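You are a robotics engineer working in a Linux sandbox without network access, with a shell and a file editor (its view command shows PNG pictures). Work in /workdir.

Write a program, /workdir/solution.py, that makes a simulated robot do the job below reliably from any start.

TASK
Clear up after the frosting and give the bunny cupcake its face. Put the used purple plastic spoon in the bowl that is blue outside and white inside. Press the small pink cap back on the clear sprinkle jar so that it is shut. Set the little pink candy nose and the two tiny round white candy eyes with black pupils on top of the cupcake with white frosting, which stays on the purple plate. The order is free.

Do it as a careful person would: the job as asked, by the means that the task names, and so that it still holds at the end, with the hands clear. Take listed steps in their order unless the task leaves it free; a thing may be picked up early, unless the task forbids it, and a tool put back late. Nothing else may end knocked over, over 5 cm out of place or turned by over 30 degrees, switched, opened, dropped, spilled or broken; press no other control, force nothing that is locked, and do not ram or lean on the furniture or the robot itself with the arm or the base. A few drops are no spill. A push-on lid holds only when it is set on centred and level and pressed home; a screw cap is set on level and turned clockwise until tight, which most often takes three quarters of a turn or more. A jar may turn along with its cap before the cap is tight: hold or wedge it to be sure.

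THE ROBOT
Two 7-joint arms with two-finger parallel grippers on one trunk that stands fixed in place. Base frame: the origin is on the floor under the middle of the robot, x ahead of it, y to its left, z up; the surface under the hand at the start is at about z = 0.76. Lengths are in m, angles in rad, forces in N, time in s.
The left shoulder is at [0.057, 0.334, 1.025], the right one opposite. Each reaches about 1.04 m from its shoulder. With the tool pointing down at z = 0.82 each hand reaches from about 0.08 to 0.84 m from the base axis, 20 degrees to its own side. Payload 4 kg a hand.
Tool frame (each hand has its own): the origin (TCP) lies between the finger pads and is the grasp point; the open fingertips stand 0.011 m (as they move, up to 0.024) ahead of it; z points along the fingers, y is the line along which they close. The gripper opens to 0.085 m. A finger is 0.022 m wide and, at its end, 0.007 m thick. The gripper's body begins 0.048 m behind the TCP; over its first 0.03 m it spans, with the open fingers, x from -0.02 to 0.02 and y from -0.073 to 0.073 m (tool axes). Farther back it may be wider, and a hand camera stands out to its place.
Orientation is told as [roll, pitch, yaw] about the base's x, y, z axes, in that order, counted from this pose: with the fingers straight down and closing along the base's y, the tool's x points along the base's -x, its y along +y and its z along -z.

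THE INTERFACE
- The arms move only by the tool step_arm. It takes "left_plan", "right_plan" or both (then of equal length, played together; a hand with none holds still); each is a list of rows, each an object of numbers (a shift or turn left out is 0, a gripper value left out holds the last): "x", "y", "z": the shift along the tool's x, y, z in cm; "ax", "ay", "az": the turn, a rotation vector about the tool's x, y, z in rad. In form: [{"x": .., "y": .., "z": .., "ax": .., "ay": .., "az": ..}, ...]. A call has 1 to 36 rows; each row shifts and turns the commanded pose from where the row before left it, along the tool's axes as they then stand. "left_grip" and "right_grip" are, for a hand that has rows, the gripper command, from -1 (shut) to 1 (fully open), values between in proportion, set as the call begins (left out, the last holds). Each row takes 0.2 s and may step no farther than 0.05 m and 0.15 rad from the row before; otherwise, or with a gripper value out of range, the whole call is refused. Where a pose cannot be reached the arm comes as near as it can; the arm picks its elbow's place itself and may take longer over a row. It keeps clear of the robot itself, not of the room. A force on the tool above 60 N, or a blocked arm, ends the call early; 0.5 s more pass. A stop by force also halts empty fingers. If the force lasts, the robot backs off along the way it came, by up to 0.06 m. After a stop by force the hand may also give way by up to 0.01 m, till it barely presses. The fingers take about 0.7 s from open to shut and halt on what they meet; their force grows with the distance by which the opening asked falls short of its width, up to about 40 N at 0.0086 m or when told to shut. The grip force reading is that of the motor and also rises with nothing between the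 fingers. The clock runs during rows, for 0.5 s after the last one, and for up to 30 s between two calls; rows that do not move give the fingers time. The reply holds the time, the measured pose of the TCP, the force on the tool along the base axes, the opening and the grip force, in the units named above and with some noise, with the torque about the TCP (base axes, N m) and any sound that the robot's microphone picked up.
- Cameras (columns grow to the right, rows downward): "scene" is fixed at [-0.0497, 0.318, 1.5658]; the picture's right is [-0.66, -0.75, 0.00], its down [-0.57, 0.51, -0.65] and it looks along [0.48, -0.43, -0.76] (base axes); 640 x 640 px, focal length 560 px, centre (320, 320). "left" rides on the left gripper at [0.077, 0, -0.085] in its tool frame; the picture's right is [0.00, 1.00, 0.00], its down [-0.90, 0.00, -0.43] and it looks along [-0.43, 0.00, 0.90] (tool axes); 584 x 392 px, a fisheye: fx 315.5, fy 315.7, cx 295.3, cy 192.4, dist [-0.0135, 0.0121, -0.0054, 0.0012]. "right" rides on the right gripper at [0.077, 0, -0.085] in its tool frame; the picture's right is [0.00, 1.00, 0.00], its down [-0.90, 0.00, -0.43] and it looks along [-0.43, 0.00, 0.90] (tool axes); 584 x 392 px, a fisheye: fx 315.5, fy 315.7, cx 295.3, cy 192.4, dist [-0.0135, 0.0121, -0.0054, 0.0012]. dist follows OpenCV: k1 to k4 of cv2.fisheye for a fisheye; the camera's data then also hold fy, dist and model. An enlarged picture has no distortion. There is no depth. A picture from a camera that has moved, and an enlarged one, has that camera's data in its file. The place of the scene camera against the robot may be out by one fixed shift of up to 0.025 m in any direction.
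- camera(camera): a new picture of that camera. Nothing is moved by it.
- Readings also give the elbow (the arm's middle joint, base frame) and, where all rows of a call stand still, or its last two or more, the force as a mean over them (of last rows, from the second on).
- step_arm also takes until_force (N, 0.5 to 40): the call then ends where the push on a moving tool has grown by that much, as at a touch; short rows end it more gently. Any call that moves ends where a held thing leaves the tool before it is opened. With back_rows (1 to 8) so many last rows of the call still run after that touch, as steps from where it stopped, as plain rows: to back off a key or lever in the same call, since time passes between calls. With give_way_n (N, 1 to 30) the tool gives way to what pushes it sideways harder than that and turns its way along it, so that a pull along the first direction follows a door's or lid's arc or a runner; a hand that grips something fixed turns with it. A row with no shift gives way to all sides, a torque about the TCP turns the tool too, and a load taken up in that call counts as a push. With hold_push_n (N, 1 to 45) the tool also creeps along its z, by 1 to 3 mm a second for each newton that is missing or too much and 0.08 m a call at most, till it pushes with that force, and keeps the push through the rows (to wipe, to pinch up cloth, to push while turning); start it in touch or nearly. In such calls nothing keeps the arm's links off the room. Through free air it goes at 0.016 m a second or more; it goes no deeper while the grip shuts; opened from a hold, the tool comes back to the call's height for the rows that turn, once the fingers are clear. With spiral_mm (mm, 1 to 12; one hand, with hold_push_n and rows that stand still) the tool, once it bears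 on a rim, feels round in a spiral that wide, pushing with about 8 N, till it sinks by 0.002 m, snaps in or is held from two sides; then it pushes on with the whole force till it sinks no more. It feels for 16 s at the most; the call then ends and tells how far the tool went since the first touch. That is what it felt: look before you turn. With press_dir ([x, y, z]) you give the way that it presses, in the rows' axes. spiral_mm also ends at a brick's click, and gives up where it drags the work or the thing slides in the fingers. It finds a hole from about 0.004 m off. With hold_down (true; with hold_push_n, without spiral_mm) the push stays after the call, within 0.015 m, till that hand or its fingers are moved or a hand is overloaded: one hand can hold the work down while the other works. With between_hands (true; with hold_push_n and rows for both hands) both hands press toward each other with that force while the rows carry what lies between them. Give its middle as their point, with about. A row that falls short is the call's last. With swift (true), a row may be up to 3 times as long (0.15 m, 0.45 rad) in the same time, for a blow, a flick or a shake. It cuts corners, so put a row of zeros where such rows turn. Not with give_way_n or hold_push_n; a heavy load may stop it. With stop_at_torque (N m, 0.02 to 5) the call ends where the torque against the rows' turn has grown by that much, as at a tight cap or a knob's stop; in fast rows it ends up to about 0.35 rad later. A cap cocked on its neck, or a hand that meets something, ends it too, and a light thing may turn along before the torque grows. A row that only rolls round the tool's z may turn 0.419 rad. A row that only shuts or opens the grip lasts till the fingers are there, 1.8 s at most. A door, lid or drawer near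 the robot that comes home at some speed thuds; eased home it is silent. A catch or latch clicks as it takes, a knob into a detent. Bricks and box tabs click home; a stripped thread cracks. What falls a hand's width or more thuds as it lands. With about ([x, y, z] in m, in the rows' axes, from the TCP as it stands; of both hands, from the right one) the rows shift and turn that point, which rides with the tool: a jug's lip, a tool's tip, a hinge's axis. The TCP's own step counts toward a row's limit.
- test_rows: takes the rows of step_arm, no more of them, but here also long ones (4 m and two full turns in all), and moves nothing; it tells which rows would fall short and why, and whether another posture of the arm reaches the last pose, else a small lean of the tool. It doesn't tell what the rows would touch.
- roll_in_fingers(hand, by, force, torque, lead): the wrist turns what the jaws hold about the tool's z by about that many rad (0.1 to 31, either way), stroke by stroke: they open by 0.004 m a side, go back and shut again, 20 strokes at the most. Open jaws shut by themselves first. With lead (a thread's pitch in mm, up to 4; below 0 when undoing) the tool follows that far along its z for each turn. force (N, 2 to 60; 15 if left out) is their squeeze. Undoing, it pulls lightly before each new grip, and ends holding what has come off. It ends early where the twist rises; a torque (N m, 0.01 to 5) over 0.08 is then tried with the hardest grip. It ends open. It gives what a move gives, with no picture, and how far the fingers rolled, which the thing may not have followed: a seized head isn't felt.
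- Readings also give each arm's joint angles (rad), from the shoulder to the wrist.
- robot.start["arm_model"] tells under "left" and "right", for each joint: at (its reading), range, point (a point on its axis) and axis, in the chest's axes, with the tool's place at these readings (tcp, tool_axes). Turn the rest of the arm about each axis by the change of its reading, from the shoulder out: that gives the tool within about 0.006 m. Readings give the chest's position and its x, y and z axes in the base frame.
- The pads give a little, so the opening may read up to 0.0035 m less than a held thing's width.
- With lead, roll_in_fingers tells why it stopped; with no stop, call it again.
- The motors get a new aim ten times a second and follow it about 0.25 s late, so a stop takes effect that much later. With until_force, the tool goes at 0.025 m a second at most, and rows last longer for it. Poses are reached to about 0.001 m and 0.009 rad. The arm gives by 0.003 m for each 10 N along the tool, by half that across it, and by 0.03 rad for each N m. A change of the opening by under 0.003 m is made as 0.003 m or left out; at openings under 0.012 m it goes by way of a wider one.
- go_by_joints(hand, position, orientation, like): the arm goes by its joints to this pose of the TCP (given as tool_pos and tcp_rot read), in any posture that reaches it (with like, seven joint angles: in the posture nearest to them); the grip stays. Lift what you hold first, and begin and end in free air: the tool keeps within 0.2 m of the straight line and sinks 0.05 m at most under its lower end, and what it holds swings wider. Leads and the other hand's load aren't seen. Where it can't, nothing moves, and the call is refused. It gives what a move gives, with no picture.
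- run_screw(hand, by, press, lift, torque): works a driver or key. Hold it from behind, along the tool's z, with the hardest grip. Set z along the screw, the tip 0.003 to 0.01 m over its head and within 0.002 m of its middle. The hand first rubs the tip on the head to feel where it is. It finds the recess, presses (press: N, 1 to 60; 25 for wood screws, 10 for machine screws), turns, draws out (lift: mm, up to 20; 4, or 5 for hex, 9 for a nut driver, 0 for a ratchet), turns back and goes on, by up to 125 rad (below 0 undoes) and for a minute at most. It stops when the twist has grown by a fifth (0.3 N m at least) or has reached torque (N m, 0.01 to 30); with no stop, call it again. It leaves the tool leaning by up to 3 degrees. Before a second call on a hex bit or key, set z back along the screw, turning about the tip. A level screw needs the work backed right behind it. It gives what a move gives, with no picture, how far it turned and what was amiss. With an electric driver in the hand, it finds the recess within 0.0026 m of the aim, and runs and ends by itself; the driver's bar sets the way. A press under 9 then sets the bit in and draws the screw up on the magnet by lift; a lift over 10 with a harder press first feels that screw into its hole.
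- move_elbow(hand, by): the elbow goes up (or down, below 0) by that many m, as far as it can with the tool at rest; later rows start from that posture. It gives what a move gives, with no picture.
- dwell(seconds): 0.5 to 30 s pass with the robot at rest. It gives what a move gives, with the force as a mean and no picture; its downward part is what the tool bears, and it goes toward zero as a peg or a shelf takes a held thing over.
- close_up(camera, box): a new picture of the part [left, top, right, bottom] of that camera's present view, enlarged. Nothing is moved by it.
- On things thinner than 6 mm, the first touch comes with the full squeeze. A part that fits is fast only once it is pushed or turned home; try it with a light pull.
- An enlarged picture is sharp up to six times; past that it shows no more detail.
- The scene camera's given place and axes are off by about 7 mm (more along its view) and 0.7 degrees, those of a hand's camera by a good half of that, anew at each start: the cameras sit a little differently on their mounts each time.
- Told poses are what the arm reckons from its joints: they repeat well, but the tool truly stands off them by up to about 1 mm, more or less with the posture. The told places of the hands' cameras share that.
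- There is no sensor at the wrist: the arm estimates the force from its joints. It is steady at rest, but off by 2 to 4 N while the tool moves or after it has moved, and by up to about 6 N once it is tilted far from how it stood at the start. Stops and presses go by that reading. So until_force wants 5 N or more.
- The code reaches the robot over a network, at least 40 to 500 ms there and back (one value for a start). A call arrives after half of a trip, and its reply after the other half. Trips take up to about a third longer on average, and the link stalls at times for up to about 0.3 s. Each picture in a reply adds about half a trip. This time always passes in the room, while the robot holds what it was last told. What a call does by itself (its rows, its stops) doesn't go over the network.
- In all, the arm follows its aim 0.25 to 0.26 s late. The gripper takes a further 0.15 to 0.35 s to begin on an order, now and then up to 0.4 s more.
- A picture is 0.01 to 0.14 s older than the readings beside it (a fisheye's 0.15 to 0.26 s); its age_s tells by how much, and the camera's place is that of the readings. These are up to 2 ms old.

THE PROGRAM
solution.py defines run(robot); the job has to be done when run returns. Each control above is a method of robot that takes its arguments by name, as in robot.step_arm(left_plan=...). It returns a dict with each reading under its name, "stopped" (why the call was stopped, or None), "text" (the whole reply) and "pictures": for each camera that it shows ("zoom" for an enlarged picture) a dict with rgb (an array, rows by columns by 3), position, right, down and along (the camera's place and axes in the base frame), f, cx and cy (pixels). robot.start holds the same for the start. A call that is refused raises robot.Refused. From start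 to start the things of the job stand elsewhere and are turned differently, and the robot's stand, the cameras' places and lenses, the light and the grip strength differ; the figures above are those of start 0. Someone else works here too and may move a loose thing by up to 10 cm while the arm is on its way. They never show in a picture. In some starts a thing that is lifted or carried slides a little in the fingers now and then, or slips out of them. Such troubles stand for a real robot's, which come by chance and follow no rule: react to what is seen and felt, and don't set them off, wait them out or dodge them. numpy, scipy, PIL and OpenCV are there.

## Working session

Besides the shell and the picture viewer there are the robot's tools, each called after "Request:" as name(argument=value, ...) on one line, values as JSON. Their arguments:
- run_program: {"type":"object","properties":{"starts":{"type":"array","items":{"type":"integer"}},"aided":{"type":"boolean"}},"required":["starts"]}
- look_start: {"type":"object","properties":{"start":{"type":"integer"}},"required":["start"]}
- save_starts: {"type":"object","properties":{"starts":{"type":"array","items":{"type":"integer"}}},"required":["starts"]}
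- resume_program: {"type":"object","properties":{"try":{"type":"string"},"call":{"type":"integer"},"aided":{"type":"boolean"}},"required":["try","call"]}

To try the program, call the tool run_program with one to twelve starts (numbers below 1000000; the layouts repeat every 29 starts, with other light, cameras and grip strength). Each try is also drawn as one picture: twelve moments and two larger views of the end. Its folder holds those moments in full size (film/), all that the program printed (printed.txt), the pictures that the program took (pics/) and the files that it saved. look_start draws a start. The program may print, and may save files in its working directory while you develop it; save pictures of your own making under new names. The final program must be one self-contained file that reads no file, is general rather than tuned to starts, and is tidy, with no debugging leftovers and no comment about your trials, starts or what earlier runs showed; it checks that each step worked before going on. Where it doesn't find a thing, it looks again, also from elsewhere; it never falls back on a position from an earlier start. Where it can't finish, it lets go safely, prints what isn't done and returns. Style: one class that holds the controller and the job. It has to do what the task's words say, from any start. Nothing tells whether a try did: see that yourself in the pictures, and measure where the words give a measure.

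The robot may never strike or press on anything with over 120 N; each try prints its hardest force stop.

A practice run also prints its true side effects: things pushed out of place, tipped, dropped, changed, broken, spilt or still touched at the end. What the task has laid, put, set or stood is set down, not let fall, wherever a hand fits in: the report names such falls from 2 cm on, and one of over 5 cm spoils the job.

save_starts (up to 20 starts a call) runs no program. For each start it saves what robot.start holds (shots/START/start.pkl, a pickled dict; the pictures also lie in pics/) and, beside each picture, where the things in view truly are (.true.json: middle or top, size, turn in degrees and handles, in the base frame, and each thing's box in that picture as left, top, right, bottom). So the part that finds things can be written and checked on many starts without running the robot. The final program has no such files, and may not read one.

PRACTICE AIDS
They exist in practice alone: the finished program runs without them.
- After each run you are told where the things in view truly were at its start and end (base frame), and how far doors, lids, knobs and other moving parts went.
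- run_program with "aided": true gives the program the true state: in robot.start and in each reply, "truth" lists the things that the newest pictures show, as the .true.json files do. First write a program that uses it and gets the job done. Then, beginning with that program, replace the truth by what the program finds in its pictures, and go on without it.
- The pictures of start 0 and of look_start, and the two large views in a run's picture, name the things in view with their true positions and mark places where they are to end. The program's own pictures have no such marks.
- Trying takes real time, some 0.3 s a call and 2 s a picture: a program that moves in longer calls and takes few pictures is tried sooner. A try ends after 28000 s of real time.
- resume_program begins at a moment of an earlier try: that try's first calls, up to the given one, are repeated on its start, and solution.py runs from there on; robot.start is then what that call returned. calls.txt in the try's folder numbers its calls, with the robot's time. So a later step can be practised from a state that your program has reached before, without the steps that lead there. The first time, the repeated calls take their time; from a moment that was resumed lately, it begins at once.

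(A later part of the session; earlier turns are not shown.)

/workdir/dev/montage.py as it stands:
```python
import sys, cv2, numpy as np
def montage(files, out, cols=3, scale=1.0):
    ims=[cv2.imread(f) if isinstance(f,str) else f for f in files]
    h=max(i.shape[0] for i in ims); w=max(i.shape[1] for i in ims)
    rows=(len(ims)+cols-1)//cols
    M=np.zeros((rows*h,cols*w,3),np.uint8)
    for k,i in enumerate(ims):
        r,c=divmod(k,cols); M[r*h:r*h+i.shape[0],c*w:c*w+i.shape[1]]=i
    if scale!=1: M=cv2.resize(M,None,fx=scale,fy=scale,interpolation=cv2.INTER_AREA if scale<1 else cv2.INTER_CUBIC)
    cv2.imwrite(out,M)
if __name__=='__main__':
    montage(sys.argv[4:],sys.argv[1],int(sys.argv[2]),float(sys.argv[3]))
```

```bash
cd /workdir; cat src/40_look*
```

```text
    # ---------------------------------------------------------------- looking

    def picture(self, hand, reply):
        """The picture of a reply. Its place is reckoned from the TCP's, so that both share their small errors."""
        view, = reply["pictures"].values()
        position = self.pose(hand)[0] + self.axes(view) @ self.lens[hand]["from_tcp"]
        return self.prepare(dict(view, position=position, hand=hand, tool=self.pose(hand), width=self.width(hand)))

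    def look(self, hand):
        return self.picture(hand, self.robot.camera(camera=hand))

    def zoom(self, hand, point, half):
        """An enlarged picture of what lies within half of a point."""
        lens, (place, turn) = self.lens[hand], self.pose(hand)
        view = dict(lens, **{axis: turn @ lens["turn"].T @ lens[axis] for axis in ("right", "down", "along")})
        view["position"] = place + self.axes(view) @ lens["from_tcp"]
        size = np.array(lens["rgb"].shape[1::-1])
        span = np.clip(half * lens["f"] / np.linalg.norm(point - view["position"]), 40, size[1] / 2 - 1)
        middle = np.clip(self.pixels(view, point), span, size - span - 1)
        box = [int(value) for value in (*(middle - span), *(middle + span))]
        return self.picture(hand, self.robot.close_up(camera=hand, box=box))

    def finger_middle(self, hand):
        """How far to the side of the TCP the camera sees the middle between its fingers' grey sides."""
        place, turn = self.pose(hand)
        view = self.zoom(hand, place + turn @ [0.011, 0, 0.005], 0.026)
        z, y = np.meshgrid(np.linspace(-0.008, 0.008, 30), np.arange(-0.024, 0.024, 0.0001), indexing="ij")
        grey = self.unroll(view, np.stack([0 * z + 0.011, y, z], -1) @ turn.T + place, "green")[0]
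        grey = np.log(np.median(grey, 0) + 0.02)
        shifts = np.arange(-0.005, 0.005, 0.0001)
        score = 0
        for side in (-1, 1):
            for edge, inward in ((0.0015, 1), (0.0065, -1)):
                for off in (0.0002, 0.0006):
                    light, dark = (np.interp(shifts + side * (view["width"] / 2 + edge + sign * inward * off), y[0], grey)
                                   for sign in (1, -1))
                    score += np.clip(light - dark, 0, 0.4)
        return float(shifts[np.argmax(ndimage.gaussian_filter1d(score, 2))])

    def survey(self):
        """Looks over the whole table with both hands and notes where things seem to be."""
        self.play({hand: self.rows(hand, [self.in_reach(hand, np.maximum(self.where(hand), [-9, -9, 1, -9, -9]))], 0.04)
                   for hand in HANDS}, 1)
        views = []
        for index in range(len(SURVEY["left"])):
            self.play({hand: self.rows(hand, [np.append(SURVEY[hand][index], 0)], 0.045) for hand in HANDS}, 3, 0.085)
            views += [self.look(hand) for hand in HANDS]
        if not self.middle:
            self.calibrate(views)
            self.play({hand: [] for hand in HANDS}, 6, 0.02)
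            self.middle = {hand: self.finger_middle(hand) for hand in HANDS}
        self.votes = np.zeros((5, len(LEVELS) - 1) + self.grid(AREA, 0.005, TABLE).shape[:2], np.float32)
        for view in views:
            self.carve(view)
        self.known = {kind: self.spot(kind, views) for kind in SIZE}

    def fit_edges(self, view, layer, edges, starts, steps, spread, limit):
        """Fits a shape to where a layer falls off. edges(values) gives points on it and their outward ways."""
        def loss(values, spread):
            points, ways = edges(values)
            offsets = spread * np.array([[-0.15, -0.4, -1], [0.15, 0.4, 1]])
            level = self.unroll(view, points + offsets[..., None, None] * ways, layer)[0]
            return -np.clip((level[0] - level[1]) / limit, -0.3, 1).mean()

        best = min(starts, key=lambda values: loss(values, spread))
        for scale in (1, 0.25):
            simplex = best + np.vstack([0 * best, scale * np.diag(steps)])
            best = minimize(loss, best, args=(scale * spread,), method="Nelder-Mead",
                            options={"initial_simplex": simplex, "xatol": 2e-5, "fatol": 1e-4}).x
        return best, -loss(best, spread)

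    def measure_jar(self, view, guess, span):
        """The jar's axis, from the two edges of its label."""
        camera = self.eye_of(view)[0]

        def edges(centre):
            angles = np.arctan2(camera[1] - centre[1], camera[0] - centre[0]) + np.linspace(-1.05, 1.05, 25)
            arc = np.column_stack([centre + SIZE["jar"][0] * np.column_stack([np.cos(angles), np.sin(angles)]), 0 * angles])
            return (np.vstack([arc + (TABLE + z) * UP for z in LABEL]), np.repeat([-UP, UP], len(arc), 0))

        starts = self.grid(self.around(guess, span), 0.002, 0)[..., :2].reshape(-1, 2)
        centre, fit = self.fit_edges(view, "light", edges, starts, [0.001, 0.001], 0.008, 0.4)
        self.fit = fit
        return np.append(centre, TABLE + SIZE["jar"][1]) if fit > 0.45 else None

    def measure_cap(self, view, guess, loose=False):
        """The cap's middle and, if its height and level are in doubt (loose), its tilt about the closing line."""
        camera, hinge = self.eye_of(view)[0], view["tool"][1][:, 1]
        angles = np.linspace(0, 2 * PI, 72, endpoint=False)
        circle = np.column_stack([np.cos(angles), np.sin(angles), 0 * angles])
        known = np.append(guess, 0)

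        def edges(values):
            *centre, tilt = np.append(values, known[len(values):])
            turn = Rotation.from_rotvec(hinge * tilt).as_matrix()
            ways = circle @ turn.T
            near = ((camera - centre - SIZE["cap"][0] * ways) * ways).sum(1) > 0
            return centre + SIZE["cap"][0] * ways + np.where(near, -0.005, 0.004)[:, None] * turn[:, 2], ways

        starts = self.grid(self.around(guess, 0.014), 0.002, 0)[..., :2].reshape(-1, 2)
        best, fit = self.fit_edges(view, "pink", edges, starts, [0.001, 0.001], 0.003, 1)
        if loose:
            best, fit = self.fit_edges(view, "pink", edges, [np.append(best, known[2:])],
                                       [0.001, 0.001, 0.003, 0.06], 0.003, 1)
        self.fit = fit
        best = np.append(best, known[len(best):])
        return (best[:3], best[3]) if fit > 0.55 else (None, 0)

    def candies(self, view, kind, middle, span):
        """Candies of a kind that lie within span of a point at the height of their middles, the nearest first.

        "eye" is an eye with its pupil up, "blank" one that shows only white."""
        step = 0.0003
        lift = {"eye": 0.0016, "blank": 0.0005, "nose": 0.0005}[kind]
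        points = self.grid(self.around(middle, span + 0.012), step, middle[2] + lift)
        (pale, seen), (salmon, _), (white, _) = (self.unroll(view, points, name) for name in ("pale", "salmon", "white"))

        def rank(radius, share):
            angles = np.linspace(0, 2 * PI, 16, endpoint=False)
            moves = np.round(radius / step * np.column_stack([np.cos(angles), np.sin(angles)])).astype(int)
            return np.quantile([np.roll(pale, move, (0, 1)) for move in moves], share, axis=0)

        if kind == "eye":
            pupil, ball = self.ring_mean(pale, 0, 0.0017, step), rank(0.0029, 0.25)
            score = np.minimum((ball - pupil) / (ball + 0.12) / 0.55, 1.5) * (pupil < 0.55 * ball)
        elif kind == "blank":
            ball, ground = rank(0.0035, 0.15), rank(0.0058, 0.75)
            score = (ball - ground) / (ball + 0.12) / 0.5 * (1 - self.ring_mean(salmon, 0, 0.0055, step))
        else:
            inside = self.ring_mean(salmon, 0, 0.005, step)
            paler = (rank(0.004, 0.3) - rank(0.008, 0.7)) / (rank(0.004, 0.3) + 0.12) / 0.4
            outside = np.minimum(self.ring_mean(salmon, 0.0075, 0.0095, step), 1 - np.clip(paler, 0, 1))
            glare = self.ring_mean(white, 0, 0.005, step) * np.minimum(inside / 0.3, 1)
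            score = inside + glare * (1 - 0.5 * self.ring_mean(white, 0.0075, 0.0095, step)) - 2 * outside
            if middle[2] < TABLE + 0.02:  # a sugar ear is pink too, but no paler than its rim
                score *= np.clip(paler / 0.5, 0, 1)
        score = cv2.GaussianBlur(score.astype(np.float32), (0, 0), 1.5) * seen
        score[np.linalg.norm((points - middle)[..., :2], axis=-1) > span] = 0
        found = []
        self.fit = [round(float(score.max()), 2)]
        while score.max() > 0.55:
            near = np.linalg.norm(points - points.reshape(-1, 3)[np.argmax(score)], axis=-1) < 0.0075
            weight = np.maximum(score - 0.8 * score.max(), 0) * near
            found.append((points * weight[..., None]).sum((0, 1)) / weight.sum() - lift * UP)
            score[near] = 0
        return sorted(found, key=lambda place: self.apart(place, middle))

    def measure(self, hand, kind, guess, view=None):
        """The place of a thing that should be near guess, from a new close look; None if it isn't there."""
        if kind in FACE:
            middle = np.append(guess[:2], TABLE + SIZE[kind][1] / 2)
            view = self.zoom(hand, middle, 0.024)
            found = self.candies(view, kind, middle, 0.012)
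            if kind == "eye" and found:
                self.overturned = False
            elif kind == "eye" and (blanks := self.candies(view, "blank", middle, 0.012)):
                pupils = self.candies(view, kind, blanks[0], 0.005)
                found, self.overturned = pupils or blanks, not pupils
            found = [place for place in found if all(self.apart(place, cake) > 0.036 for cake in self.known["cupcake"][:1])]
        elif kind == "jar":
            found = [self.measure_jar(self.zoom(hand, np.append(guess[:2], TABLE + 0.07), 0.06), guess, 0.028)]
        elif kind == "cap":
            middle = np.append(guess[:2], TABLE + 0.005)
            found = self.measure_cap(self.zoom(hand, middle, 0.05), middle)[:1]
        elif kind == "spoon":
            found = self.spoons([view or self.look(hand)], self.grid(self.around(guess, 0.12), 0.0015, TABLE + 0.005))
            self.spoon_way = found[0][1] if found else None
            found = [middle for middle, _ in found]
        else:
            view = {**(view or self.look(hand)), "least in sight": 0.2}
            found = self.spot(kind, [view], self.around(guess, SIZE[kind][0] + 0.06))
            found = [place for place in found if self.apart(place, guess) < 0.03]
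        return found[0] if found else None

    def peer(self, hand, kind, guess, swing=0.0):
        """Brings the hand's camera over a place and takes a picture."""
        self.park(HANDS[1 - HANDS.index(hand)])
        ahead, height = {"jar": (-0.015, 0.195), "bowl": (0.03, 0.19), "cupcake": (0.045, 0.11)}.get(kind, (0.04, 0.16))
        least, most = self.yaws(hand, guess)
        now = self.where(hand)
        yaw = np.clip(now[3], least + 0.3, most - 0.3)
        yaw += swing if yaw < (least + most) / 2 else -swing
        if self.apart(guess, self.shoulder(hand)) > 0.64:
            yaw = (least + most) / 2 + swing / 3 - (PI / 2 if kind == "jar" else 0)
        point = np.append(guess[:2], TABLE + height)
        goal = self.holding(point - ahead * self.turn(yaw)[:, 0], yaw, now[4] if self.load else 0, np.zeros(3))
        self.travel(hand, goal, None if self.load else 0.02 if kind in FACE else 0.085)
        view = self.look(hand)
        self.carve(view)
        return view

    def find(self, kind, hand=None, partner=None):
        """Looks for a thing where it was seen, round about, from another side, and at last all over the table.

        Returns the hand that is over it, and its place."""
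        for swing in (self.swing, 1.8, None, 0, 1.8):
            if swing is None:
                if self.load:
                    break
                self.survey()
                continue
            guesses, tried = list(self.known[kind]), []
            while guesses and len(tried) < 5:
                guess = guesses.pop(0)
                looker = hand or self.hand_for(guess, *self.known[partner][:1] if partner else ())
                if not self.serves(looker, guess) or self.load and self.apart(guess, self.known[kind][0]) > 0.2:
                    continue
                view = self.peer(looker, kind, guess, swing)
                place = self.measure(looker, kind, guess, view)
                tried.append(guess)
                if place is not None:
                    self.forget(kind, place, *tried)
                    self.known[kind].insert(0, place)
                    return looker, place
                guesses = [other for other in self.spot(kind, [view], self.around(guess, SIZE[kind][0] + 0.15))[:2] + guesses
                           if min(self.apart(other, old) for old in tried) > 0.011]
        raise RuntimeError("the %s was not found" % kind)
```

```bash
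cd /workdir; cat src/50_job* src/90_run*; cat dev/build.sh dev/wrap.py
```

```text
    # ---------------------------------------------------------------- taking and letting go

    def lose(self):
        """Notes that the load has left the hand, and over which place."""
        if self.load:
            place, turn = self.pose(self.load["hand"])
            self.known[self.load["kind"]].insert(0, place + turn @ self.load["at"])
        self.load = None

    def forget(self, kind, *places):
        self.known[kind] = [other for other in self.known[kind] if all(self.apart(other, place) > 0.011 for place in places)]

    def grasp(self, hand, kind, pose, asked):
        """Comes down till the fingertips touch beside a thing, and shuts them."""
        opening = GRIPS[kind][0]
        self.move(hand, pose + (SIZE[kind][1] + 0.006) * RAISED, pace=0.015, width=opening)
        self.lower(hand, pose + 0.007 * RAISED)
        self.settle(hand, pose + 0.007 * RAISED)
        on_plate = any(self.apart(pose, cake) < 0.1 for cake in self.known["cupcake"][:1])
        if not self.touch(hand, 0.014) or self.where(hand)[2] > pose[2] + (0.0065 if on_plate else 0.003):
            raise RuntimeError("the fingers did not come down beside the %s" % kind)
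        if kind not in FACE:
            self.shift(hand, (self.reach(asked + 0.004) - self.reach(opening) + 0.001) * UP, 0.005)
        self.grip(hand, asked)

    def take_up(self, hand, kind, place):
        """Notes where the thing just gripped lies in the tool frame."""
        (radius, height), (tcp, turn) = SIZE[kind], self.pose(hand)
        angles = np.linspace(0, 2 * PI, 24)
        outline = radius * np.column_stack([np.cos(angles), np.sin(angles), 0 * angles])
        if kind == "spoon":
            outline = np.outer(np.linspace(-radius, radius, 24), self.spoon_way)
        self.load = {"hand": hand, "kind": kind, "home": self.where(hand), "at": (place - tcp) @ turn,
                     "shape": (place - tcp + outline - height / 2 * UP) @ turn}
        self.forget(kind, place)

    def pick(self, hand, kind, place, stances):
        """Takes a thing from the table in the best of these stances, and sees that it came along."""
        opening, asked, look = GRIPS[kind]

        def pose_at(place, yaw, lean):
            return self.holding(np.append(place[:2], TABLE), yaw, lean, self.tips(hand, opening, lean))

        pose = self.best_pose(hand, [pose_at(place, *stance) for stance in stances], opening,
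                              (place, min(SIZE[kind][0], 0.03) + 0.006))
        self.hover(hand, self.in_reach(hand, pose + look * RAISED), 0.06 if kind == "spoon" else opening)
        seen = self.measure(hand, kind, place)
        if seen is None or self.apart(seen, place) > 0.01:
            raise RuntimeError("the %s has been moved" % kind)
        for tighter in (0, 0.0001, 0.0002, 0.0003):
            place = seen
            self.grasp(hand, kind, pose_at(place, *pose[3:]), asked - tighter)
            self.take_up(hand, kind, place)
            self.rise(hand, look if kind in FACE else 0.014, pace=0.005)
            if kind not in FACE or (seen := self.measure(hand, kind, place)) is None:
                return self.check_load()
            self.lose()
        raise RuntimeError("the %s stays on the table" % kind)

    def check_load(self, view=None):
        """Feels that the load is still between the fingers, and sees where a cap sits in them."""
        hand, kind = self.load["hand"], self.load["kind"]
        if self.width(hand) < GRIPS[kind][1] + (-0.0013 if kind == "eye" else 0.002):
            self.lose()
            raise RuntimeError("the %s is not between the fingers" % kind)
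        if kind == "cap":
            place, turn = self.pose(hand)
            guess = place + turn @ self.load["at"]
            seen = self.measure_cap(view or self.zoom(hand, guess, 0.05), guess)[0]
            if seen is None:
                raise RuntimeError("the cap does not sit right in the fingers")
            self.load["at"] = (seen - place) @ turn

    def let_go(self, hand, opening, by):
        self.load = None
        self.grip(hand, opening)
        self.rise(hand, by, pace=0.01)

    def put_back(self, home):
        """Sets the load down where the hand has this pose."""
        hand, kind = self.load["hand"], self.load["kind"]
        if self.apart(self.where(hand), home) > 0.005:
            self.travel(hand, home + 0.02 * RAISED)
        if not self.move(hand, home + 0.006 * RAISED, pace=0.005, until_force=9):
            self.touch(hand, 0.007)
        self.lose()
        self.let_go(hand, GRIPS[kind][0], 0.02)

    def recover(self):
        """Leaves both hands empty, upright and in free air."""
        for last in (False, False, True):
            try:
                if self.load:
                    here = self.where(self.load["hand"])
                    self.put_back(here + (self.load["home"] - here) * (RAISED if last else 1))
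                for hand in HANDS:
                    if self.where(hand)[2] < 0.9:
                        self.let_go(hand, self.width(hand) + 0.008, 0.905 - self.where(hand)[2])
                    if abs(self.where(hand)[4]) > 0.3:
                        self.travel(hand, self.where(hand) * UPRIGHT)
                return
            except (RuntimeError, self.robot.Refused) as trouble:
                print("While backing off:", trouble)

    def bring_over(self, hand, kind, plan, above):
        """Holds the load above the pose that plan gives for a thing's place, anew if the thing is moved meanwhile."""
        before = None
        for _ in range(4):
            place = self.find(kind, hand)[1]
            pose = plan(place)
            self.hover(hand, pose + above * RAISED)
            if any(other is not None and self.apart(other, place) < 0.012
                   for other in (before, self.measure(hand, kind, place))):
                self.check_load()
                return pose
            before = place
        raise RuntimeError("the place of the %s could not be measured" % kind)

    # ---------------------------------------------------------------- the job

    def over_jar(self, hand, jar, leans, offset):
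        """The best pose that holds a point of the tool a little over the jar's mouth."""
        poses = [self.holding(jar + 0.022 * UP, yaw, lean, offset) for yaw, lean in self.stances(hand, jar, leans)]
        return self.best_pose(hand, poses, GRIPS["cap"][0], (jar, 0.04))

    def centre_cap(self, hand, gap):
        """Brings the held cap over the jar's axis, gap above the rim. Tells whether the jar was there."""
        view = self.zoom(hand, self.known["jar"][0], 0.06)
        jar = self.measure_jar(view, self.known["jar"][0], 0.012)
        if jar is None:
            return False
        self.known["jar"][0] = jar
        self.check_load(view)
        pose = self.holding(jar + (gap + 0.005) * UP, *self.where(hand)[3:], self.load["at"])
        self.move(hand, pose, pace=0.005)
        self.settle(hand, pose)
        return True

    def set_cap(self, hand):
        for _ in range(3):
            self.hover(hand, self.over_jar(hand, self.known["jar"][0], [self.load["home"][4]], self.load["at"]))
            if self.centre_cap(hand, 0.006) and self.centre_cap(hand, 0.003):
                break
            self.find("jar", hand)
        else:
            raise RuntimeError("the jar's place could not be measured")
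        if not self.touch(hand, 0.016, force=6):
            raise RuntimeError("the cap did not meet the jar")
        self.touch(hand, 0.012, force=20)
        self.lose()
        self.let_go(hand, GRIPS["cap"][0], 0.025)

    def press_cap(self, hand):
        """Presses on the cap's middle with the fingertips, ever harder, till it is heard to snap home."""
        jar = self.known["jar"][0]
        yaw, lean = self.where(hand)[3:]
        corner = np.array([-0.011 * np.sign(lean) * (abs(lean) > 0.03), self.middle[hand], self.reach(0.02)])
        self.move(hand, self.holding(jar + 0.014 * UP, yaw, lean, corner), pace=0.01, width=0.02)
        free = self.state[hand + "_force"][2]
        self.touch(hand, 0.02, force=6)
        for _ in range(20):
            push = self.state[hand + "_force"][2] - free
            if self.snapped or push > 47:
                break
            self.shift(hand, -min(10, 52 - push) / 3300 * UP, 0.001, rest=1)
        self.rise(hand, 0.03, pace=0.01, width=0.026)

    def retake_cap(self, hand, cap, lean):
        """Takes the cap anew from the jar's rim."""
        opening, asked, _ = GRIPS["cap"]
        pose = self.over_jar(hand, cap - 0.005 * UP, [lean], self.tips(hand, asked + 0.004, lean))
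        self.hover(hand, pose, opening)
        self.lower(hand, pose - 0.0205 * RAISED)
        self.grip(hand, asked)
        self.take_up(hand, "cap", cap)
        self.rise(hand, 0.014, pace=0.005)
        self.check_load()

    def shut_jar(self):
        hand, jar = self.find("jar", partner="cap")
        lean = self.over_jar(hand, jar, (0, 0.07, 0.13, 0.2, 0.28), np.array([0, 0, 0.017]))[4]
        cap = self.measure_cap(self.zoom(hand, jar, 0.05), jar + 0.005 * UP)[0] if self.swing else None
        if cap is None:
            cap = self.find("cap", hand)[1]
            self.pick(hand, "cap", cap, self.stances(hand, cap, [lean]))
        else:
            self.retake_cap(hand, cap, lean)
        self.snapped = False
        self.set_cap(hand)
        self.press_cap(hand)
        if not self.snapped:
            raise RuntimeError("the cap did not snap home")
        self.finished.add("cap")

    def read_face(self, hand, kind):
        """Looks from above which candies lie on the cupcake. Tells whether there is a new one of a kind."""
        before = len(self.face[kind])
        top = np.append(self.find("cupcake", hand)[1][:2], TABLE + SIZE["cupcake"][1] + 0.001)
        view = self.zoom(hand, top, 0.05)
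        self.face = {part: self.candies(view, part, top, 0.034) for part in FACE}
        self.finished -= set(FACE)
        self.finished |= {part for part in FACE if len(self.face[part]) >= len(FACE[part])}
        return len(self.face[kind]) > before

    def free_slot(self, cake, kind):
        """The free place on the frosting that suits a part best, for a face that is turned as its nose lies."""
        points = self.grid(self.around(cake, 0.021), 0.001, TABLE + SIZE["cupcake"][1] + SIZE[kind][1] / 2 + 0.0015)
        points = points[np.linalg.norm((points - cake)[..., :2], axis=-1) < 0.0215]
        nose = self.face["nose"][0] - cake if self.face["nose"] else (1, 0)
        slots = cake + Rotation.from_rotvec(np.arctan2(nose[1], nose[0]) * UP).apply(FACE[kind])
        cost = np.linalg.norm((points - slots[:, None])[..., :2], axis=-1).min(0)
        for other in sum(self.face.values(), []):
            cost += 3 * np.maximum(0.021 - np.linalg.norm((points - other)[:, :2], axis=1), 0)
        return points[np.argmin(cost)]

    def add_candy(self, kind):
        def plan(cake):
            slot, stances = self.free_slot(cake, kind), self.stances(hand, cake, [self.load["home"][4]])
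            return self.best_pose(hand, [self.holding(slot, *stance, self.load["at"]) for stance in stances], 0.016, (cake, 0.04))

        lost = self.known[kind][:1]
        if any(self.apart(place, cake) < 0.1 for place in lost for cake in self.known["cupcake"][:1]):
            if self.read_face(self.hand_for(*lost), kind):
                self.forget(kind, *lost)
                return
        hand, place = self.find(kind, partner="cupcake")
        self.pick(hand, kind, place, self.stances(hand, place))
        self.known[kind].append(place)
        pose = self.bring_over(hand, "cupcake", plan, 0.018)
        self.lower(hand, pose)
        self.lose()
        self.let_go(hand, self.width(hand) + 0.006, 0.02)
        if not self.read_face(hand, kind):
            raise RuntimeError("the %s is not seen on the cupcake" % kind)
        self.forget(kind, place, pose)

    def stow_spoon(self):
        """Lays the spoon into the bowl head first, leaning as it will come to rest."""
        def plan(bowl):
            low = np.append(bowl[:2], TABLE + 0.046)
            poses = [self.holding(low - 0.027 * head * self.turn(yaw)[:, 0], yaw, lean, self.load["at"])
                     for yaw, lean in self.stances(hand, bowl, [-0.52 * head])]
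            return self.best_pose(hand, poses, 0.03, (bowl, SIZE["bowl"][0] + 0.015))

        hand, spoon = self.find("spoon", partner="bowl")
        heading = np.arctan2(self.spoon_way[1], self.spoon_way[0])
        self.pick(hand, "spoon", spoon, [(heading + PI * half, 0) for half in range(-2, 4)])
        head = self.spoon_way @ self.pose(hand)[1][:, 0]
        pose = self.bring_over(hand, "bowl", plan, 0.075)
        self.lower(hand, pose + 0.022 * RAISED)
        self.touch(hand, 0.035, pace=0.002)
        self.lose()
        self.let_go(hand, 0.03, 0.09)
        self.move(hand, self.where(hand) * UPRIGHT, rest=0)
        bowl = self.known["bowl"][0]
        inside, = self.share([self.peer(hand, "bowl", bowl)], "violet", self.grid(self.around(bowl, 0.07), 0.002, TABLE + 0.04), (0, 0.06))
        self.fit = inside[35, 35]
        if inside[35, 35] < 0.04:
            raise RuntimeError("the spoon is not seen in the bowl")
        self.finished.add("spoon")

    def attempt(self, name, step):
        try:
            if self.votes is None:
                self.survey()
            step()
            self.swing = 0.0
        except (RuntimeError, self.robot.Refused) as trouble:
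            print("At the %s: %s" % (name, trouble))
            self.swing = 1.2 - min(self.swing, 1.2)
            self.recover()

    def run(self):
        steps = {"cap": (self.shut_jar, "the jar is not shut"),
                 "nose": (lambda: self.add_candy("nose"), "the nose is not on the cupcake"),
                 "eye": (lambda: self.add_candy("eye"), "an eye is not on the cupcake"),
                 "spoon": (self.stow_spoon, "the spoon is not in the bowl")}
        tries = {"cap": 3, "nose": 3, "eye": 5, "spoon": 3}
        while todo := [name for name in steps if name not in self.finished and tries[name]]:
            tries[todo[0]] -= 1
            self.attempt(todo[0], steps[todo[0]][0])
        self.attempt("end", lambda: [self.park(hand) for hand in HANDS])
        for name, (_, undone) in steps.items():
            if name not in self.finished:
                print("Not done:", undone)


def run(robot):
    CupcakeJob(robot).run()
#!/bin/bash
# build.sh final | dev [extra.py]
cd /workdir
if [ "$1" = final ]; then cat src/[0-9]*.py > solution.py; else cat src/[0-8]*.py dev/wrap.py $2 > solution.py; fi
python3 -c "import ast;ast.parse(open('solution.py').read())" && wc -l solution.py


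# ======== development wrapper
import pickle, time, traceback
NAMES={'cap':'jar cap','jar':'sprinkle jar','bowl':'cereal bowl','cupcake':'frosted cupcake','nose':'candy nose','eye':'candy eye','spoon':'plastic spoon'}
def fmt(x):
    if isinstance(x,np.ndarray): return '['+' '.join('%.4f'%v for v in x.ravel()[:6])+']'
    if isinstance(x,(float,np.floating)): return '%.4f'%x
    if isinstance(x,dict): return '{..}'
    if isinstance(x,(list,tuple)): return '('+', '.join(fmt(v) for v in x[:4])+(' ..' if len(x)>4 else '')+')'
    return str(x)
class Spy:
    def __init__(s,robot):
        s.r=robot; s.start=robot.start; s.Refused=robot.Refused; s.n=0; s.f=open('log.txt','w'); s.truth=robot.start.get('truth'); s.depth=0; s.seen={}
    def log(s,*a): print('  '*s.depth+' '.join(fmt(x) for x in a),file=s.f,flush=True)
    def __getattr__(s,name):
        def call(**k):
            s.n+=1
            rep=getattr(s.r,name)(**k)
            if rep.get('pictures') and rep.get('truth') is not None: s.truth=rep['truth']
            if 'left_tool_pos' in rep:
                extra=[l[:110] for l in rep['text'].split('\n') if not l.startswith(('left_','right_','chest','time_s','truth','left joints','right joints'))]
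                for h in HANDS:
                    if h+'_plan' in k or k.get('hand')==h:
                        s.log('#%d'%s.n,h[0],'t%.1f'%rep['time_s'],'n%d'%len(k.get(h+'_plan',[])),np.array(rep[h+'_tool_pos']),'F',rep[h+'_force'].__repr__(),'w',rep[h+'_width'],'g%.1f'%rep[h+'_grasp_force'],*extra)
            return rep
        return call
class Dev(CupcakeJob):
    views=[]
    def picture(self,hand,reply):
        v=super().picture(hand,reply)
        keep={k:x for k,x in v.items() if not(isinstance(x,np.ndarray) and x.ndim==2 and x.shape[0]>10)}
        keep.update(truth=reply.get('truth'),call=self.robot.n,tag='/'.join(self.stack),load=dict(self.load) if self.load else None)
        self.views.append(keep); self.robot.log('#%d'%self.robot.n,'VIEW',len(self.views)-1)
        return v
    def true(self,kind,p):
        T=[t for t in self.robot.truth or [] if t['name']==NAMES.get(kind,'candy eye')]
        if not T or p is None: return ''
        t=min(T,key=lambda t:self.apart(t['centre'],p))
        return 'ERR[%s] mm %s z %.3f tilt %s'%(kind,np.round((np.array(p[:2])-t['centre'][:2])*1000,1),t['centre'][2],t.get('tilt'))
def spy(name,after=None):
    base=getattr(CupcakeJob,name)
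    def f(self,*a,**k):
        r=self.robot; r.log('>',name,*[x for x in a if not isinstance(x,dict) and not callable(x) and not(isinstance(x,list) and len(x)>4)]); r.depth+=1; self.stack.append(name); t=time.process_time()
        try: out=base(self,*a,**k)
        except Exception as e:
            r.log('!!',type(e).__name__,str(e)[:150]); raise
        finally: r.depth-=1; self.stack.pop()
        if after: r.log('<',name,out,*after(self,out,*a),'cpu%.1f'%(time.process_time()-t))
        return out
    setattr(Dev,name,f)
Dev.stack=[]
for n in ('find','pick','put_back','recover','set_cap','press_cap','shut_jar','add_candy','lose','let_go','centre_cap','peer','grasp','retake_cap','bring_over','check_load'):
    if hasattr(CupcakeJob,n): spy(n)
spy('survey',lambda s,o:['middle',s.middle['left'],s.middle['right']]+['\n      %s %s %s'%(k,fmt(v),'') for k,v in s.known.items()])
spy('measure',lambda s,o,h,kind,*a:[s.true(kind,o)])
spy('measure_jar',lambda s,o,*a:[s.true('jar',o),'fit',getattr(s,'fit','')])
spy('measure_cap',lambda s,o,*a:[s.true('cap',o[0]),'fit',getattr(s,'fit','')])
spy('candies',lambda s,o,v,kind,*a:[s.true(kind,p) for p in o]+['fit',getattr(s,'fit','')])
spy('read_face',lambda s,o,*a:[{k:len(v) for k,v in s.face.items()}.__repr__()])
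spy('stow_spoon',lambda s,o,*a:['violet',s.fit])
spy('best_pose',lambda s,o,*a:[])
def run(robot):
    job=Dev(Spy(robot))
    try: MAIN(job)
    except Exception: print('CRASH',traceback.format_exc().strip().split('\n')[-1]); job.robot.log(traceback.format_exc())
    finally:
        pickle.dump(dict(views=job.views,mount=job.mount,gain=job.gain,middle=job.middle,known=job.known,votes=job.votes),open('views.pkl','wb'))
def MAIN(job): job.run()
```

```bash
cd /workdir; ls runs runs/016* | head -60; cat dev/lg.sh dev/sum.py dev/x_eye.py dev/off.py
```

```text
runs:
003_start0
004_start29
004_start3
005_start12
005_start29
005_start3
006_start12
007_start29
008_start29
009_start29
010_start1
010_start10
010_start37
010_start8
011_start11
011_start31
011_start34
011_start35
011_start4
011_start42
011_start44
011_start7
012_start29
013_start1
013_start13
013_start29
013_start4
014_start29
014_start5
014_start6
015_start13
015_start2
015_start29
015_start9
016_start30
016_start36
016_start39
016_start4
016_start40
016_start41
016_start45
016_start46

runs/016_start30:
calls.txt
film
film.png
log.txt
pics
printed.txt
solution.py
views.pkl

runs/016_start36:
calls.txt
film
film.png
log.txt
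pics
#!/bin/bash
# lg.sh run pattern
sed -e 's/\(left\|right\) joints allow a turn about the tool.s z of: \[[^]]*\]//g' -e 's/^ *//' /workdir/runs/$1/log.txt | grep -E "$2" | cut -c1-${3:-170}
import sys,glob,re,pickle,numpy as np
for d in sorted(glob.glob('/workdir/runs/%s_start*'%sys.argv[1]),key=lambda d:int(d.split('start')[1])):
    L=[l.strip() for l in open(d+'/log.txt')]
    g=[l.split()[3] for l in L if l.startswith('> grasp')]
    snap=[re.search(r'F \[[^]]*\]',l).group(0) for l in L if 'heard: snap' in l]
    heard=[l.split()[0]+' '+l[l.index('heard'):][:40] for l in L if 'heard' in l and 'snap' not in l]
    print(d.split('/')[-1],'grasps',{k:g.count(k) for k in dict.fromkeys(g)},'surveys',sum(l.startswith('> survey') for l in L),'peers',sum(l.startswith('> peer') for l in L),snap,heard,[l.split()[4] for l in L if l.startswith('< stow')])

def MAIN(job):
    r=job.robot; h='left'; job.middle={h:0.0}
    out=open('eye.txt','w')
    def say(*a): print(*a,file=out,flush=True)
    def eyes():
        T=r.camera(camera=h)['truth']; return [t for t in T if t['name']=='candy eye'],T
    T=list(r.start['truth'])
    job.move('right',np.array([0.36,-0.44,1.04,PI,0]))
    for q in ([0.5,0.2,1.05,1.5*PI,0],[0.58,0.2,1.05,PI,0]):
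        job.move(h,np.array(q)); T+=[t for t in eyes()[1] if all(t['name']!=o['name'] or job.apart(t['centre'],o['centre'])>0.004 for o in T)]
    E=[t for t in T if t['name']=='candy eye' and job.apart(t['centre'],SHOULDER)<0.66]
    big=[t for t in T if t['name'] in('sprinkle jar','plastic plate','cereal bowl')]
    E.sort(key=lambda e:-min(job.apart(e['centre'],b['centre']) for b in big))
    state=dict(p=np.array(E[0]['centre']),rest=[np.array(e['centre']) for e in E[1:]])
    def go(p):
        w=job.where(h); 
        if w[2]<0.9: job.move(h,w+(0.92-w[2])*RAISED)
        jar=min(big,key=lambda b:job.apart(b['centre'],p))['centre']; az=np.arctan2(p[1]-jar[1],p[0]-jar[0])
        lo,hi=job.yaws(h,p); ys=np.linspace(lo+.5,hi-.5,40); yaw=ys[np.argmax(-np.cos(ys-az))]
        job.move(h,np.array([p[0],p[1],0.92,yaw,0]),width=0.018); job.move(h,np.array([p[0],p[1],0.81,yaw,0]),pace=0.02); return yaw
    yaw=go(state['p'])
    S=lambda:'w%.4f g%4.1f z%.4f fz%4.1f'%(job.width(h),job.state[h+'_grasp_force'],job.where(h)[2],job.state[h+'_force'][2])
    for a in (.0082,.0080,.0078,.0076,.0074,.0072):
        job.grip(h,0.018,2); job.grip(h,a,3); say('air',a,S())
    plan=[(0,.0078),(3,.0078),(6,.0078),(0,.0076),(3,.0076),(6,.0076),(0,.0080),(3,.0080),(3,.0074),(6,.0074),('roll',0)]*2
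    for press,a in plan:
        try:
            p=state['p']; pose=np.array([p[0],p[1],0.7843,yaw,0])
            job.move(h,pose+0.005*RAISED,pace=0.008,width=0.018)
            job.touch(h,0.012); z0=job.where(h)[2]
            if press=='roll':
                job.state=r.roll_in_fingers(hand=h,by=-0.3,force=3,lead=-1); s1=S()+' '+' '.join(l[:150] for l in job.state['text'].split('\n') if not l.startswith(('left_','right_','chest','time_s','truth','left joints','right joints')))
            else:
                if press: job.shift(h,-press/1000*UP,0.002,rest=1); job.grip(h,0.0115,2)
                job.grip(h,a,3); s1=S()
            job.move(h,pose+0.012*RAISED,pace=0.003,rest=1); s2=S()
            job.play({h:job.rows(h,[pose+[0.02,0.02,0.025,0.2,0],pose+0.02*RAISED],0.028)},2); s3=S()
        except (RuntimeError,r.Refused) as e:
            s1=S()+' '+str(e)[:90]; s2=s3=''
            job.grip(h,0.018); job.move(h,job.where(h)+0.03*RAISED)
        E,T=eyes(); e=min(E,key=lambda e:job.apart(e['centre'],p)) if E else None
        held=bool(e and e['centre'][2]>0.772)
        say('P',press,a,'z0 %.4f'%z0,'|',s1,'|',s2[:13],'|',s3[:13],'HELD' if held else 'no', e and (np.round((np.array(e['centre'])-p)*1000,1).tolist(),e.get('tilt')))
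        if held:
            try: job.move(h,pose+0.0015*RAISED,pace=0.006,rest=2)
            except RuntimeError as e: say('  down:',str(e)[:80])
            job.grip(h,0.018,2); job.move(h,pose+0.02*RAISED,pace=0.01,rest=1)
            E,T=eyes(); e=min(E,key=lambda e:job.apart(e['centre'],p)) if E else None
        if e is None or (e.get('tilt') or 0)>30 or job.apart(e['centre'],p)>0.02:
            if e is not None and (e.get('tilt') or 0)<=30 and e['centre'][2]<0.7635 and min(job.apart(e['centre'],b['centre']) for b in big)>0.07: state['p']=np.array(e['centre'])
            elif state['rest']: state['p']=state['rest'].pop()
            else: say('no eye left'); break
            say('  moving on'); yaw=go(state['p'])
        else: state['p']=np.array(e['centre'])
import sys,pickle,glob,time,importlib.util,numpy as np,cv2
sys.path.insert(0,'/workdir/dev')
from montage import montage
def load_code():
    src=''.join(open(f).read() for f in sorted(glob.glob('/workdir/src/[0-8]*.py')))
    open('/workdir/tmp/job.py','w').write(src)
    spec=importlib.util.spec_from_file_location('job','/workdir/tmp/job.py'); m=importlib.util.module_from_spec(spec); spec.loader.exec_module(m); return m
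M=load_code()
class Fake: 
    start=pickle.load(open('/workdir/shots/0/start.pkl','rb'))
RUNS=['005_start29','005_start3','005_start12']+['011_start%d'%i for i in (31,4,34,35,7,11,42,44)]
def load(run):
    V=pickle.load(open('/workdir/runs/%s/views.pkl'%run,'rb'))
    j=M.CupcakeJob(Fake)
    return j,V
def truth(V,name):
    out=[]
    for v in V:
        for t in v.get('truth') or []:
            if t['name']==name and all(np.linalg.norm(np.array(t['centre'])-o['centre'])>0.004 for o in out): out.append(t)
    return out
def ready(run):
    j,V=load(run); j.mount=pickle.load(open('/workdir/tmp/cal.pkl','rb'))[run]
    S=[v for v in V if v['tag']=='survey' or (run.startswith('005') and 'dist' in v and v['hand']!='scene')]
    for v in S:
        v['clear']=j.clear_mask(v)
        if hasattr(j,'prepare'): j.prepare(v)
    j.views=S
    return j,S,V
def job_of(run):
    D=pickle.load(open('/workdir/runs/%s/views.pkl'%run,'rb')); j=M.CupcakeJob(Fake)
    j.mount=D['mount']; j.middle=D['middle']; j.known=D['known']; j.votes=D['votes']
    return j,D['views']
def near(v,name,p):
    T=[t for t in v['truth'] or [] if t['name']==name]
    return min(T,key=lambda t:np.hypot(t['centre'][0]-p[0],t['centre'][1]-p[1])) if T else None
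def draw(j,v,im,pts,col=(0,255,0)):
    for p in j.pixels(v,np.asarray(pts).reshape(-1,3)): cv2.circle(im,(int(p[0]*16),int(p[1]*16)),14,col,-1,cv2.LINE_AA,4)

def strip(v): return {k:x for k,x in v.items() if not(isinstance(x,np.ndarray) and x.ndim==2 and x.shape[0]>10)}
def dataset(name):
    """calibrated job + views; the first ten (or tagged) are the survey"""
    import os
    f='/workdir/tmp/ds_%s.pkl'%name
    j=M.CupcakeJob(Fake)
    if not os.path.exists(f):
        D=pickle.load(open('/workdir/runs/%s/views.pkl'%name,'rb'))
        if isinstance(D,dict) and 'gain' in D: j.mount,j.gain,V=D['mount'],D['gain'],D['views']; S=list(range(10))
        else:
            V=D['views'] if isinstance(D,dict) else [v for v in D if v['hand']!='scene']
            S=list(range(10)) if isinstance(D,dict) else [i for i,v in enumerate(V) if v['tag']=='survey' or (name.startswith('005') and 'dist' in v)]
            for v in V: v['position']=v['tool'][0]+j.axes(v)@j.lens[v['hand']]['from_tcp']
            j.calibrate([j.prepare(V[i]) for i in S])
        pickle.dump((j.mount,j.gain,[strip(v) for v in V],S),open(f,'wb'))
    j.mount,j.gain,V,S=pickle.load(open(f,'rb'))
    return j,[V[i] for i in S],V
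ALL=RUNS+['013_start%d'%s for s in (1,29,4,13)]
```

```bash
cd /workdir; dev/lg.sh 016_start30 '.' 150 | awk '/> set_cap/{f=1} f{print} /> recover/{c++; if(c>=1) exit}' | head -70; echo; dev/lg.sh 016_start4 '.' 150 | awk '/> set_cap/{f=1} f{print} /> add_candy/{exit}' | grep '^#' | grep -v VIEW | head -50
```

```text
> set_cap left
> best_pose left 0.0680 ([0.4075 0.0559 0.8640], 0.0400)
< best_pose [0.4076 0.0572 0.9015 2.0753 0.0050] cpu0.1
#38 l t66.6 n13 [0.4078 0.0565 0.9007] F [-0.2, -0.9, 2.0] w 0.0536 g19.6
> centre_cap left 0.0060
#39 VIEW 18
> measure_jar [0.4075 0.0559 0.8640] 0.0120
< measure_jar [0.4069 0.0553 0.8640] ERR[jar] mm [-1.1  0.3] z 0.812 tilt 0 fit 0.8746 cpu0.0
> check_load
> measure_cap [0.4077 0.0552 0.8852]
< measure_cap ([0.4077 0.0552 0.8852], 0.0000) ERR[cap] mm [-1.3  0.2] z 0.886 tilt 0 fit 0.7552 cpu0.0
#40 l t68.5 n6 [0.4074 0.0568 0.8906] F [-0.6, -2.0, 3.3] w 0.0536 g20.7
> centre_cap left 0.0030
#41 VIEW 19
> measure_jar [0.4069 0.0553 0.8640] 0.0120
< measure_jar [0.4071 0.0555 0.8640] ERR[jar] mm [-0.9  0.5] z 0.812 tilt 0 fit 0.8781 cpu0.0
> check_load
> measure_cap [0.4073 0.0555 0.8751]
< measure_cap ([0.4073 0.0556 0.8751], 0.0000) ERR[cap] mm [-0.7  0.6] z 0.875 tilt 0 fit 0.7910 cpu0.0
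#42 l t70.1 n4 [0.4074 0.0567 0.8875] F [-0.4, -1.7, 3.0] w 0.0536 g20.1
#43 l t72.1 n16 [0.4076 0.0566 0.8842] F [-0.3, -0.5, 3.7] w 0.0536 g19.9 stopped in row 7 (left hand): the force on the tool changed by as much as wa
#44 l t75.1 n12 [0.4083 0.0566 0.8787] F [-1.2, 0.6, 14.5] w 0.0540 g20.8
> lose
> let_go left 0.0680 0.0250
#45 l t77.3 n4 [0.4082 0.0567 0.8786] F [-0.8, -1.3, 2.6] w 0.0676 g0.0
#46 l t79.0 n6 [0.4071 0.0568 0.8972] F [0.1, -1.0, -0.1] w 0.0676 g0.0
> press_cap left
#47 l t80.4 n4 [0.4078 0.0560 0.9023] F [1.4, -0.1, 0.4] w 0.0204 g0.0
#48 l t82.6 n20 [0.4076 0.0557 0.8988] F [0.6, -1.1, 2.9] w 0.0204 g0.1 stopped in row 8 (left hand): the force on the tool changed by as much as was 
#49 l t84.1 n5 [0.4075 0.0549 0.8981] F [-0.3, -1.5, 7.3] w 0.0204 g1.3
#50 l t85.7 n5 [0.4075 0.0546 0.8978] F [-1.4, 0.0, 13.2] w 0.0208 g1.4
#51 l t87.2 n5 [0.4077 0.0548 0.8976] F [-2.6, 0.2, 19.3] w 0.0208 g1.9
#52 l t88.8 n5 [0.4086 0.0541 0.8977] F [-3.5, 0.7, 25.0] w 0.0212 g2.7
#53 l t90.3 n5 [0.4073 0.0514 0.8967] F [-5.6, -2.0, 26.8] w 0.0225 g4.4
#54 l t92.4 n5 [0.4107 0.0536 0.8921] F [-0.8, 1.8, 26.2] w 0.0239 g7.9
#55 l t94.8 n5 [0.4118 0.0538 0.8913] F [-0.2, 1.4, 30.1] w 0.0235 g9.0
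#56 l t96.3 n5 [0.4125 0.0528 0.8914] F [-1.2, 1.8, 35.3] w 0.0244 g10.9
#57 l t98.4 n5 [0.4127 0.0528 0.8907] F [-1.6, 1.7, 39.6] w 0.0260 g13.2
#58 l t100.6 n5 [0.4131 0.0520 0.8902] F [-2.2, 2.6, 44.7] w 0.0273 g16.3
#59 l t102.6 n4 [0.4137 0.0508 0.8903] F [-3.6, 3.0, 48.9] w 0.0269 g18.9
#60 l t104.6 n7 [0.4089 0.0548 0.8940] F [0.4, -2.1, -0.4] w 0.0260 g0.0
!! RuntimeError the cap did not snap home
> recover

#38 l t80.1 n22 [0.6482 0.2641 0.9030] F [-0.3, -0.3, -0.2] w 0.0535 g17.9
#40 l t82.7 n6 [0.6481 0.2650 0.8901] F [1.8, 0.7, -1.3] w 0.0535 g17.6
#42 l t85.0 n4 [0.6482 0.2650 0.8877] F [0.6, 0.2, 0.2] w 0.0535 g18.0
#43 l t87.8 n16 [0.6483 0.2647 0.8832] F [-0.1, -1.0, 1.5] w 0.0535 g18.6 stopped in row 10 (left hand): the force on the tool changed by as much as w
#44 l t91.1 n12 [0.6495 0.2647 0.8801] F [-1.2, -1.6, 10.1] w 0.0535 g18.0
#45 l t93.7 n4 [0.6489 0.2649 0.8794] F [0.3, 1.2, 0.7] w 0.0684 g0.0
#46 l t95.8 n6 [0.6485 0.2653 0.8968] F [-0.8, 0.0, 0.0] w 0.0684 g0.1
#47 l t97.4 n4 [0.6484 0.2652 0.9023] F [0.4, 0.2, 0.4] w 0.0204 g0.0
#48 l t101.5 n20 [0.6488 0.2652 0.8913] F [0.1, 1.2, 0.9] w 0.0204 g0.2 stopped in row 16 (left hand): the force on the tool changed by as much as was
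#49 l t103.3 n5 [0.6486 0.2649 0.8912] F [0.6, 0.5, 4.6] w 0.0204 g0.2
#50 l t105.2 n5 [0.6485 0.2650 0.8910] F [0.5, 0.1, 8.8] w 0.0204 g1.0
#51 l t107.0 n5 [0.6490 0.2650 0.8909] F [-0.5, 0.4, 13.1] w 0.0204 g0.3
#52 l t108.8 n5 [0.6496 0.2651 0.8907] F [-1.8, 0.7, 17.4] w 0.0209 g0.9
#53 l t111.2 n5 [0.6491 0.2649 0.8900] F [-3.6, -0.3, 21.4] w 0.0161 g4.3 heard: snap
#54 l t113.4 n7 [0.6480 0.2657 0.9056] F [-2.0, 0.9, -1.6] w 0.0259 g0.1
```

```bash
cd /workdir; for r in 013_start4 015_start13 016_start39; do echo == $r; dev/lg.sh $r '.' 160 | awk '/> grasp (left|right) nose/{f=1} f{print} /> lose/{if(f) exit}' | grep -E '^#|lose' | head -24; done; cat runs/016_start39/printed.txt | head -30
```

```text
== 013_start4
== 015_start13
#61 r t138.3 n5 [0.5642 -0.0857 0.7954] F [0.7, -0.6, 0.5] w 0.0204 g0.0
#62 r t140.0 n4 [0.5633 -0.0857 0.7910] F [0.2, 0.5, 0.0] w 0.0204 g0.0
#63 r t143.2 n14 [0.5636 -0.0856 0.7841] F [0.7, 0.1, 0.7] w 0.0204 g0.0 stopped in row 12 (right hand): the force on the tool changed by as much as was asked; 
#64 r t145.3 n4 [0.5637 -0.0853 0.7843] F [1.1, 0.2, -0.2] w 0.0115 g22.6
#65 r t148.1 n10 [0.5635 -0.0860 0.8171] F [1.2, -0.6, -0.5] w 0.0115 g22.6
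#66 VIEW 23
#67 r t153.6 n19 [0.3133 -0.0850 0.8700] F [1.5, -0.6, -0.2] w 0.0115 g22.3
#68 VIEW 24
#69 r t156.2 n9 [0.3746 -0.0813 0.8707] F [0.0, 0.2, -0.3] w 0.0059 g0.1 stopped in row 5 (right hand): the held thing left the tool; the commanded pose is now 
> lose
== 016_start39
#88 l t154.3 n5 [0.5987 0.0938 0.7956] F [0.1, 0.4, 1.6] w 0.0231 g0.0
#89 l t155.7 n4 [0.5995 0.0935 0.7916] F [0.1, -0.6, 2.4] w 0.0231 g0.0
#90 l t158.5 n14 [0.5999 0.0938 0.7845] F [0.4, -0.1, 2.0] w 0.0151 g0.8 stopped in row 11 (left hand): the force on the tool changed by as much as was asked; t
#91 l t160.2 n4 [0.5998 0.0938 0.7845] F [0.3, -0.1, 1.6] w 0.0117 g15.9
#92 l t162.8 n10 [0.5996 0.0935 0.8172] F [-0.2, 1.0, 0.3] w 0.0117 g16.0
#93 VIEW 37
#94 l t168.4 n26 [0.2587 -0.0479 0.8711] F [-0.4, 0.4, -0.1] w 0.0047 g0.1 heard: thud stopped in row 25 (left hand): the held thing left the tool; the commande
> lose
At the cap: the cap is not between the fingers
At the cap: the cap is not between the fingers
At the cap: the cap is not between the fingers
At the nose: stopped in row 25 (left hand): the held thing left the tool; the commanded pose is now the measured one
At the nose: the nose was not found
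At the nose: the nose was not found
Traceback (most recent call last):
  File "solution.py", line 1178, in run
    try: MAIN(job)
         ~~~~^^^^^
  File "solution.py", line 1181, in MAIN
    def MAIN(job): job.run()
                   ~~~~~~~^^
  File "solution.py", line 1109, in run
    self.attempt(todo[0], steps[todo[0]][0])
    ~~~~~~~~~~~~^^^^^^^^^^^^^^^^^^^^^^^^^^^^
  File "solution.py", line 1094, in attempt
    step()
    ~~~~^^
  File "solution.py", line 1104, in <lambda>
    "eye": (lambda: self.add_candy("eye"), "an eye is not on the cupcake"),
                    ~~~~~~~~~~~~~~^^^^^^^
  File "solution.py", line 1158, in f
    try: out=base(self,*a,**k)
             ~~~~^^^^^^^^^^^^^
  File "solution.py", line 1057, in add_candy
```

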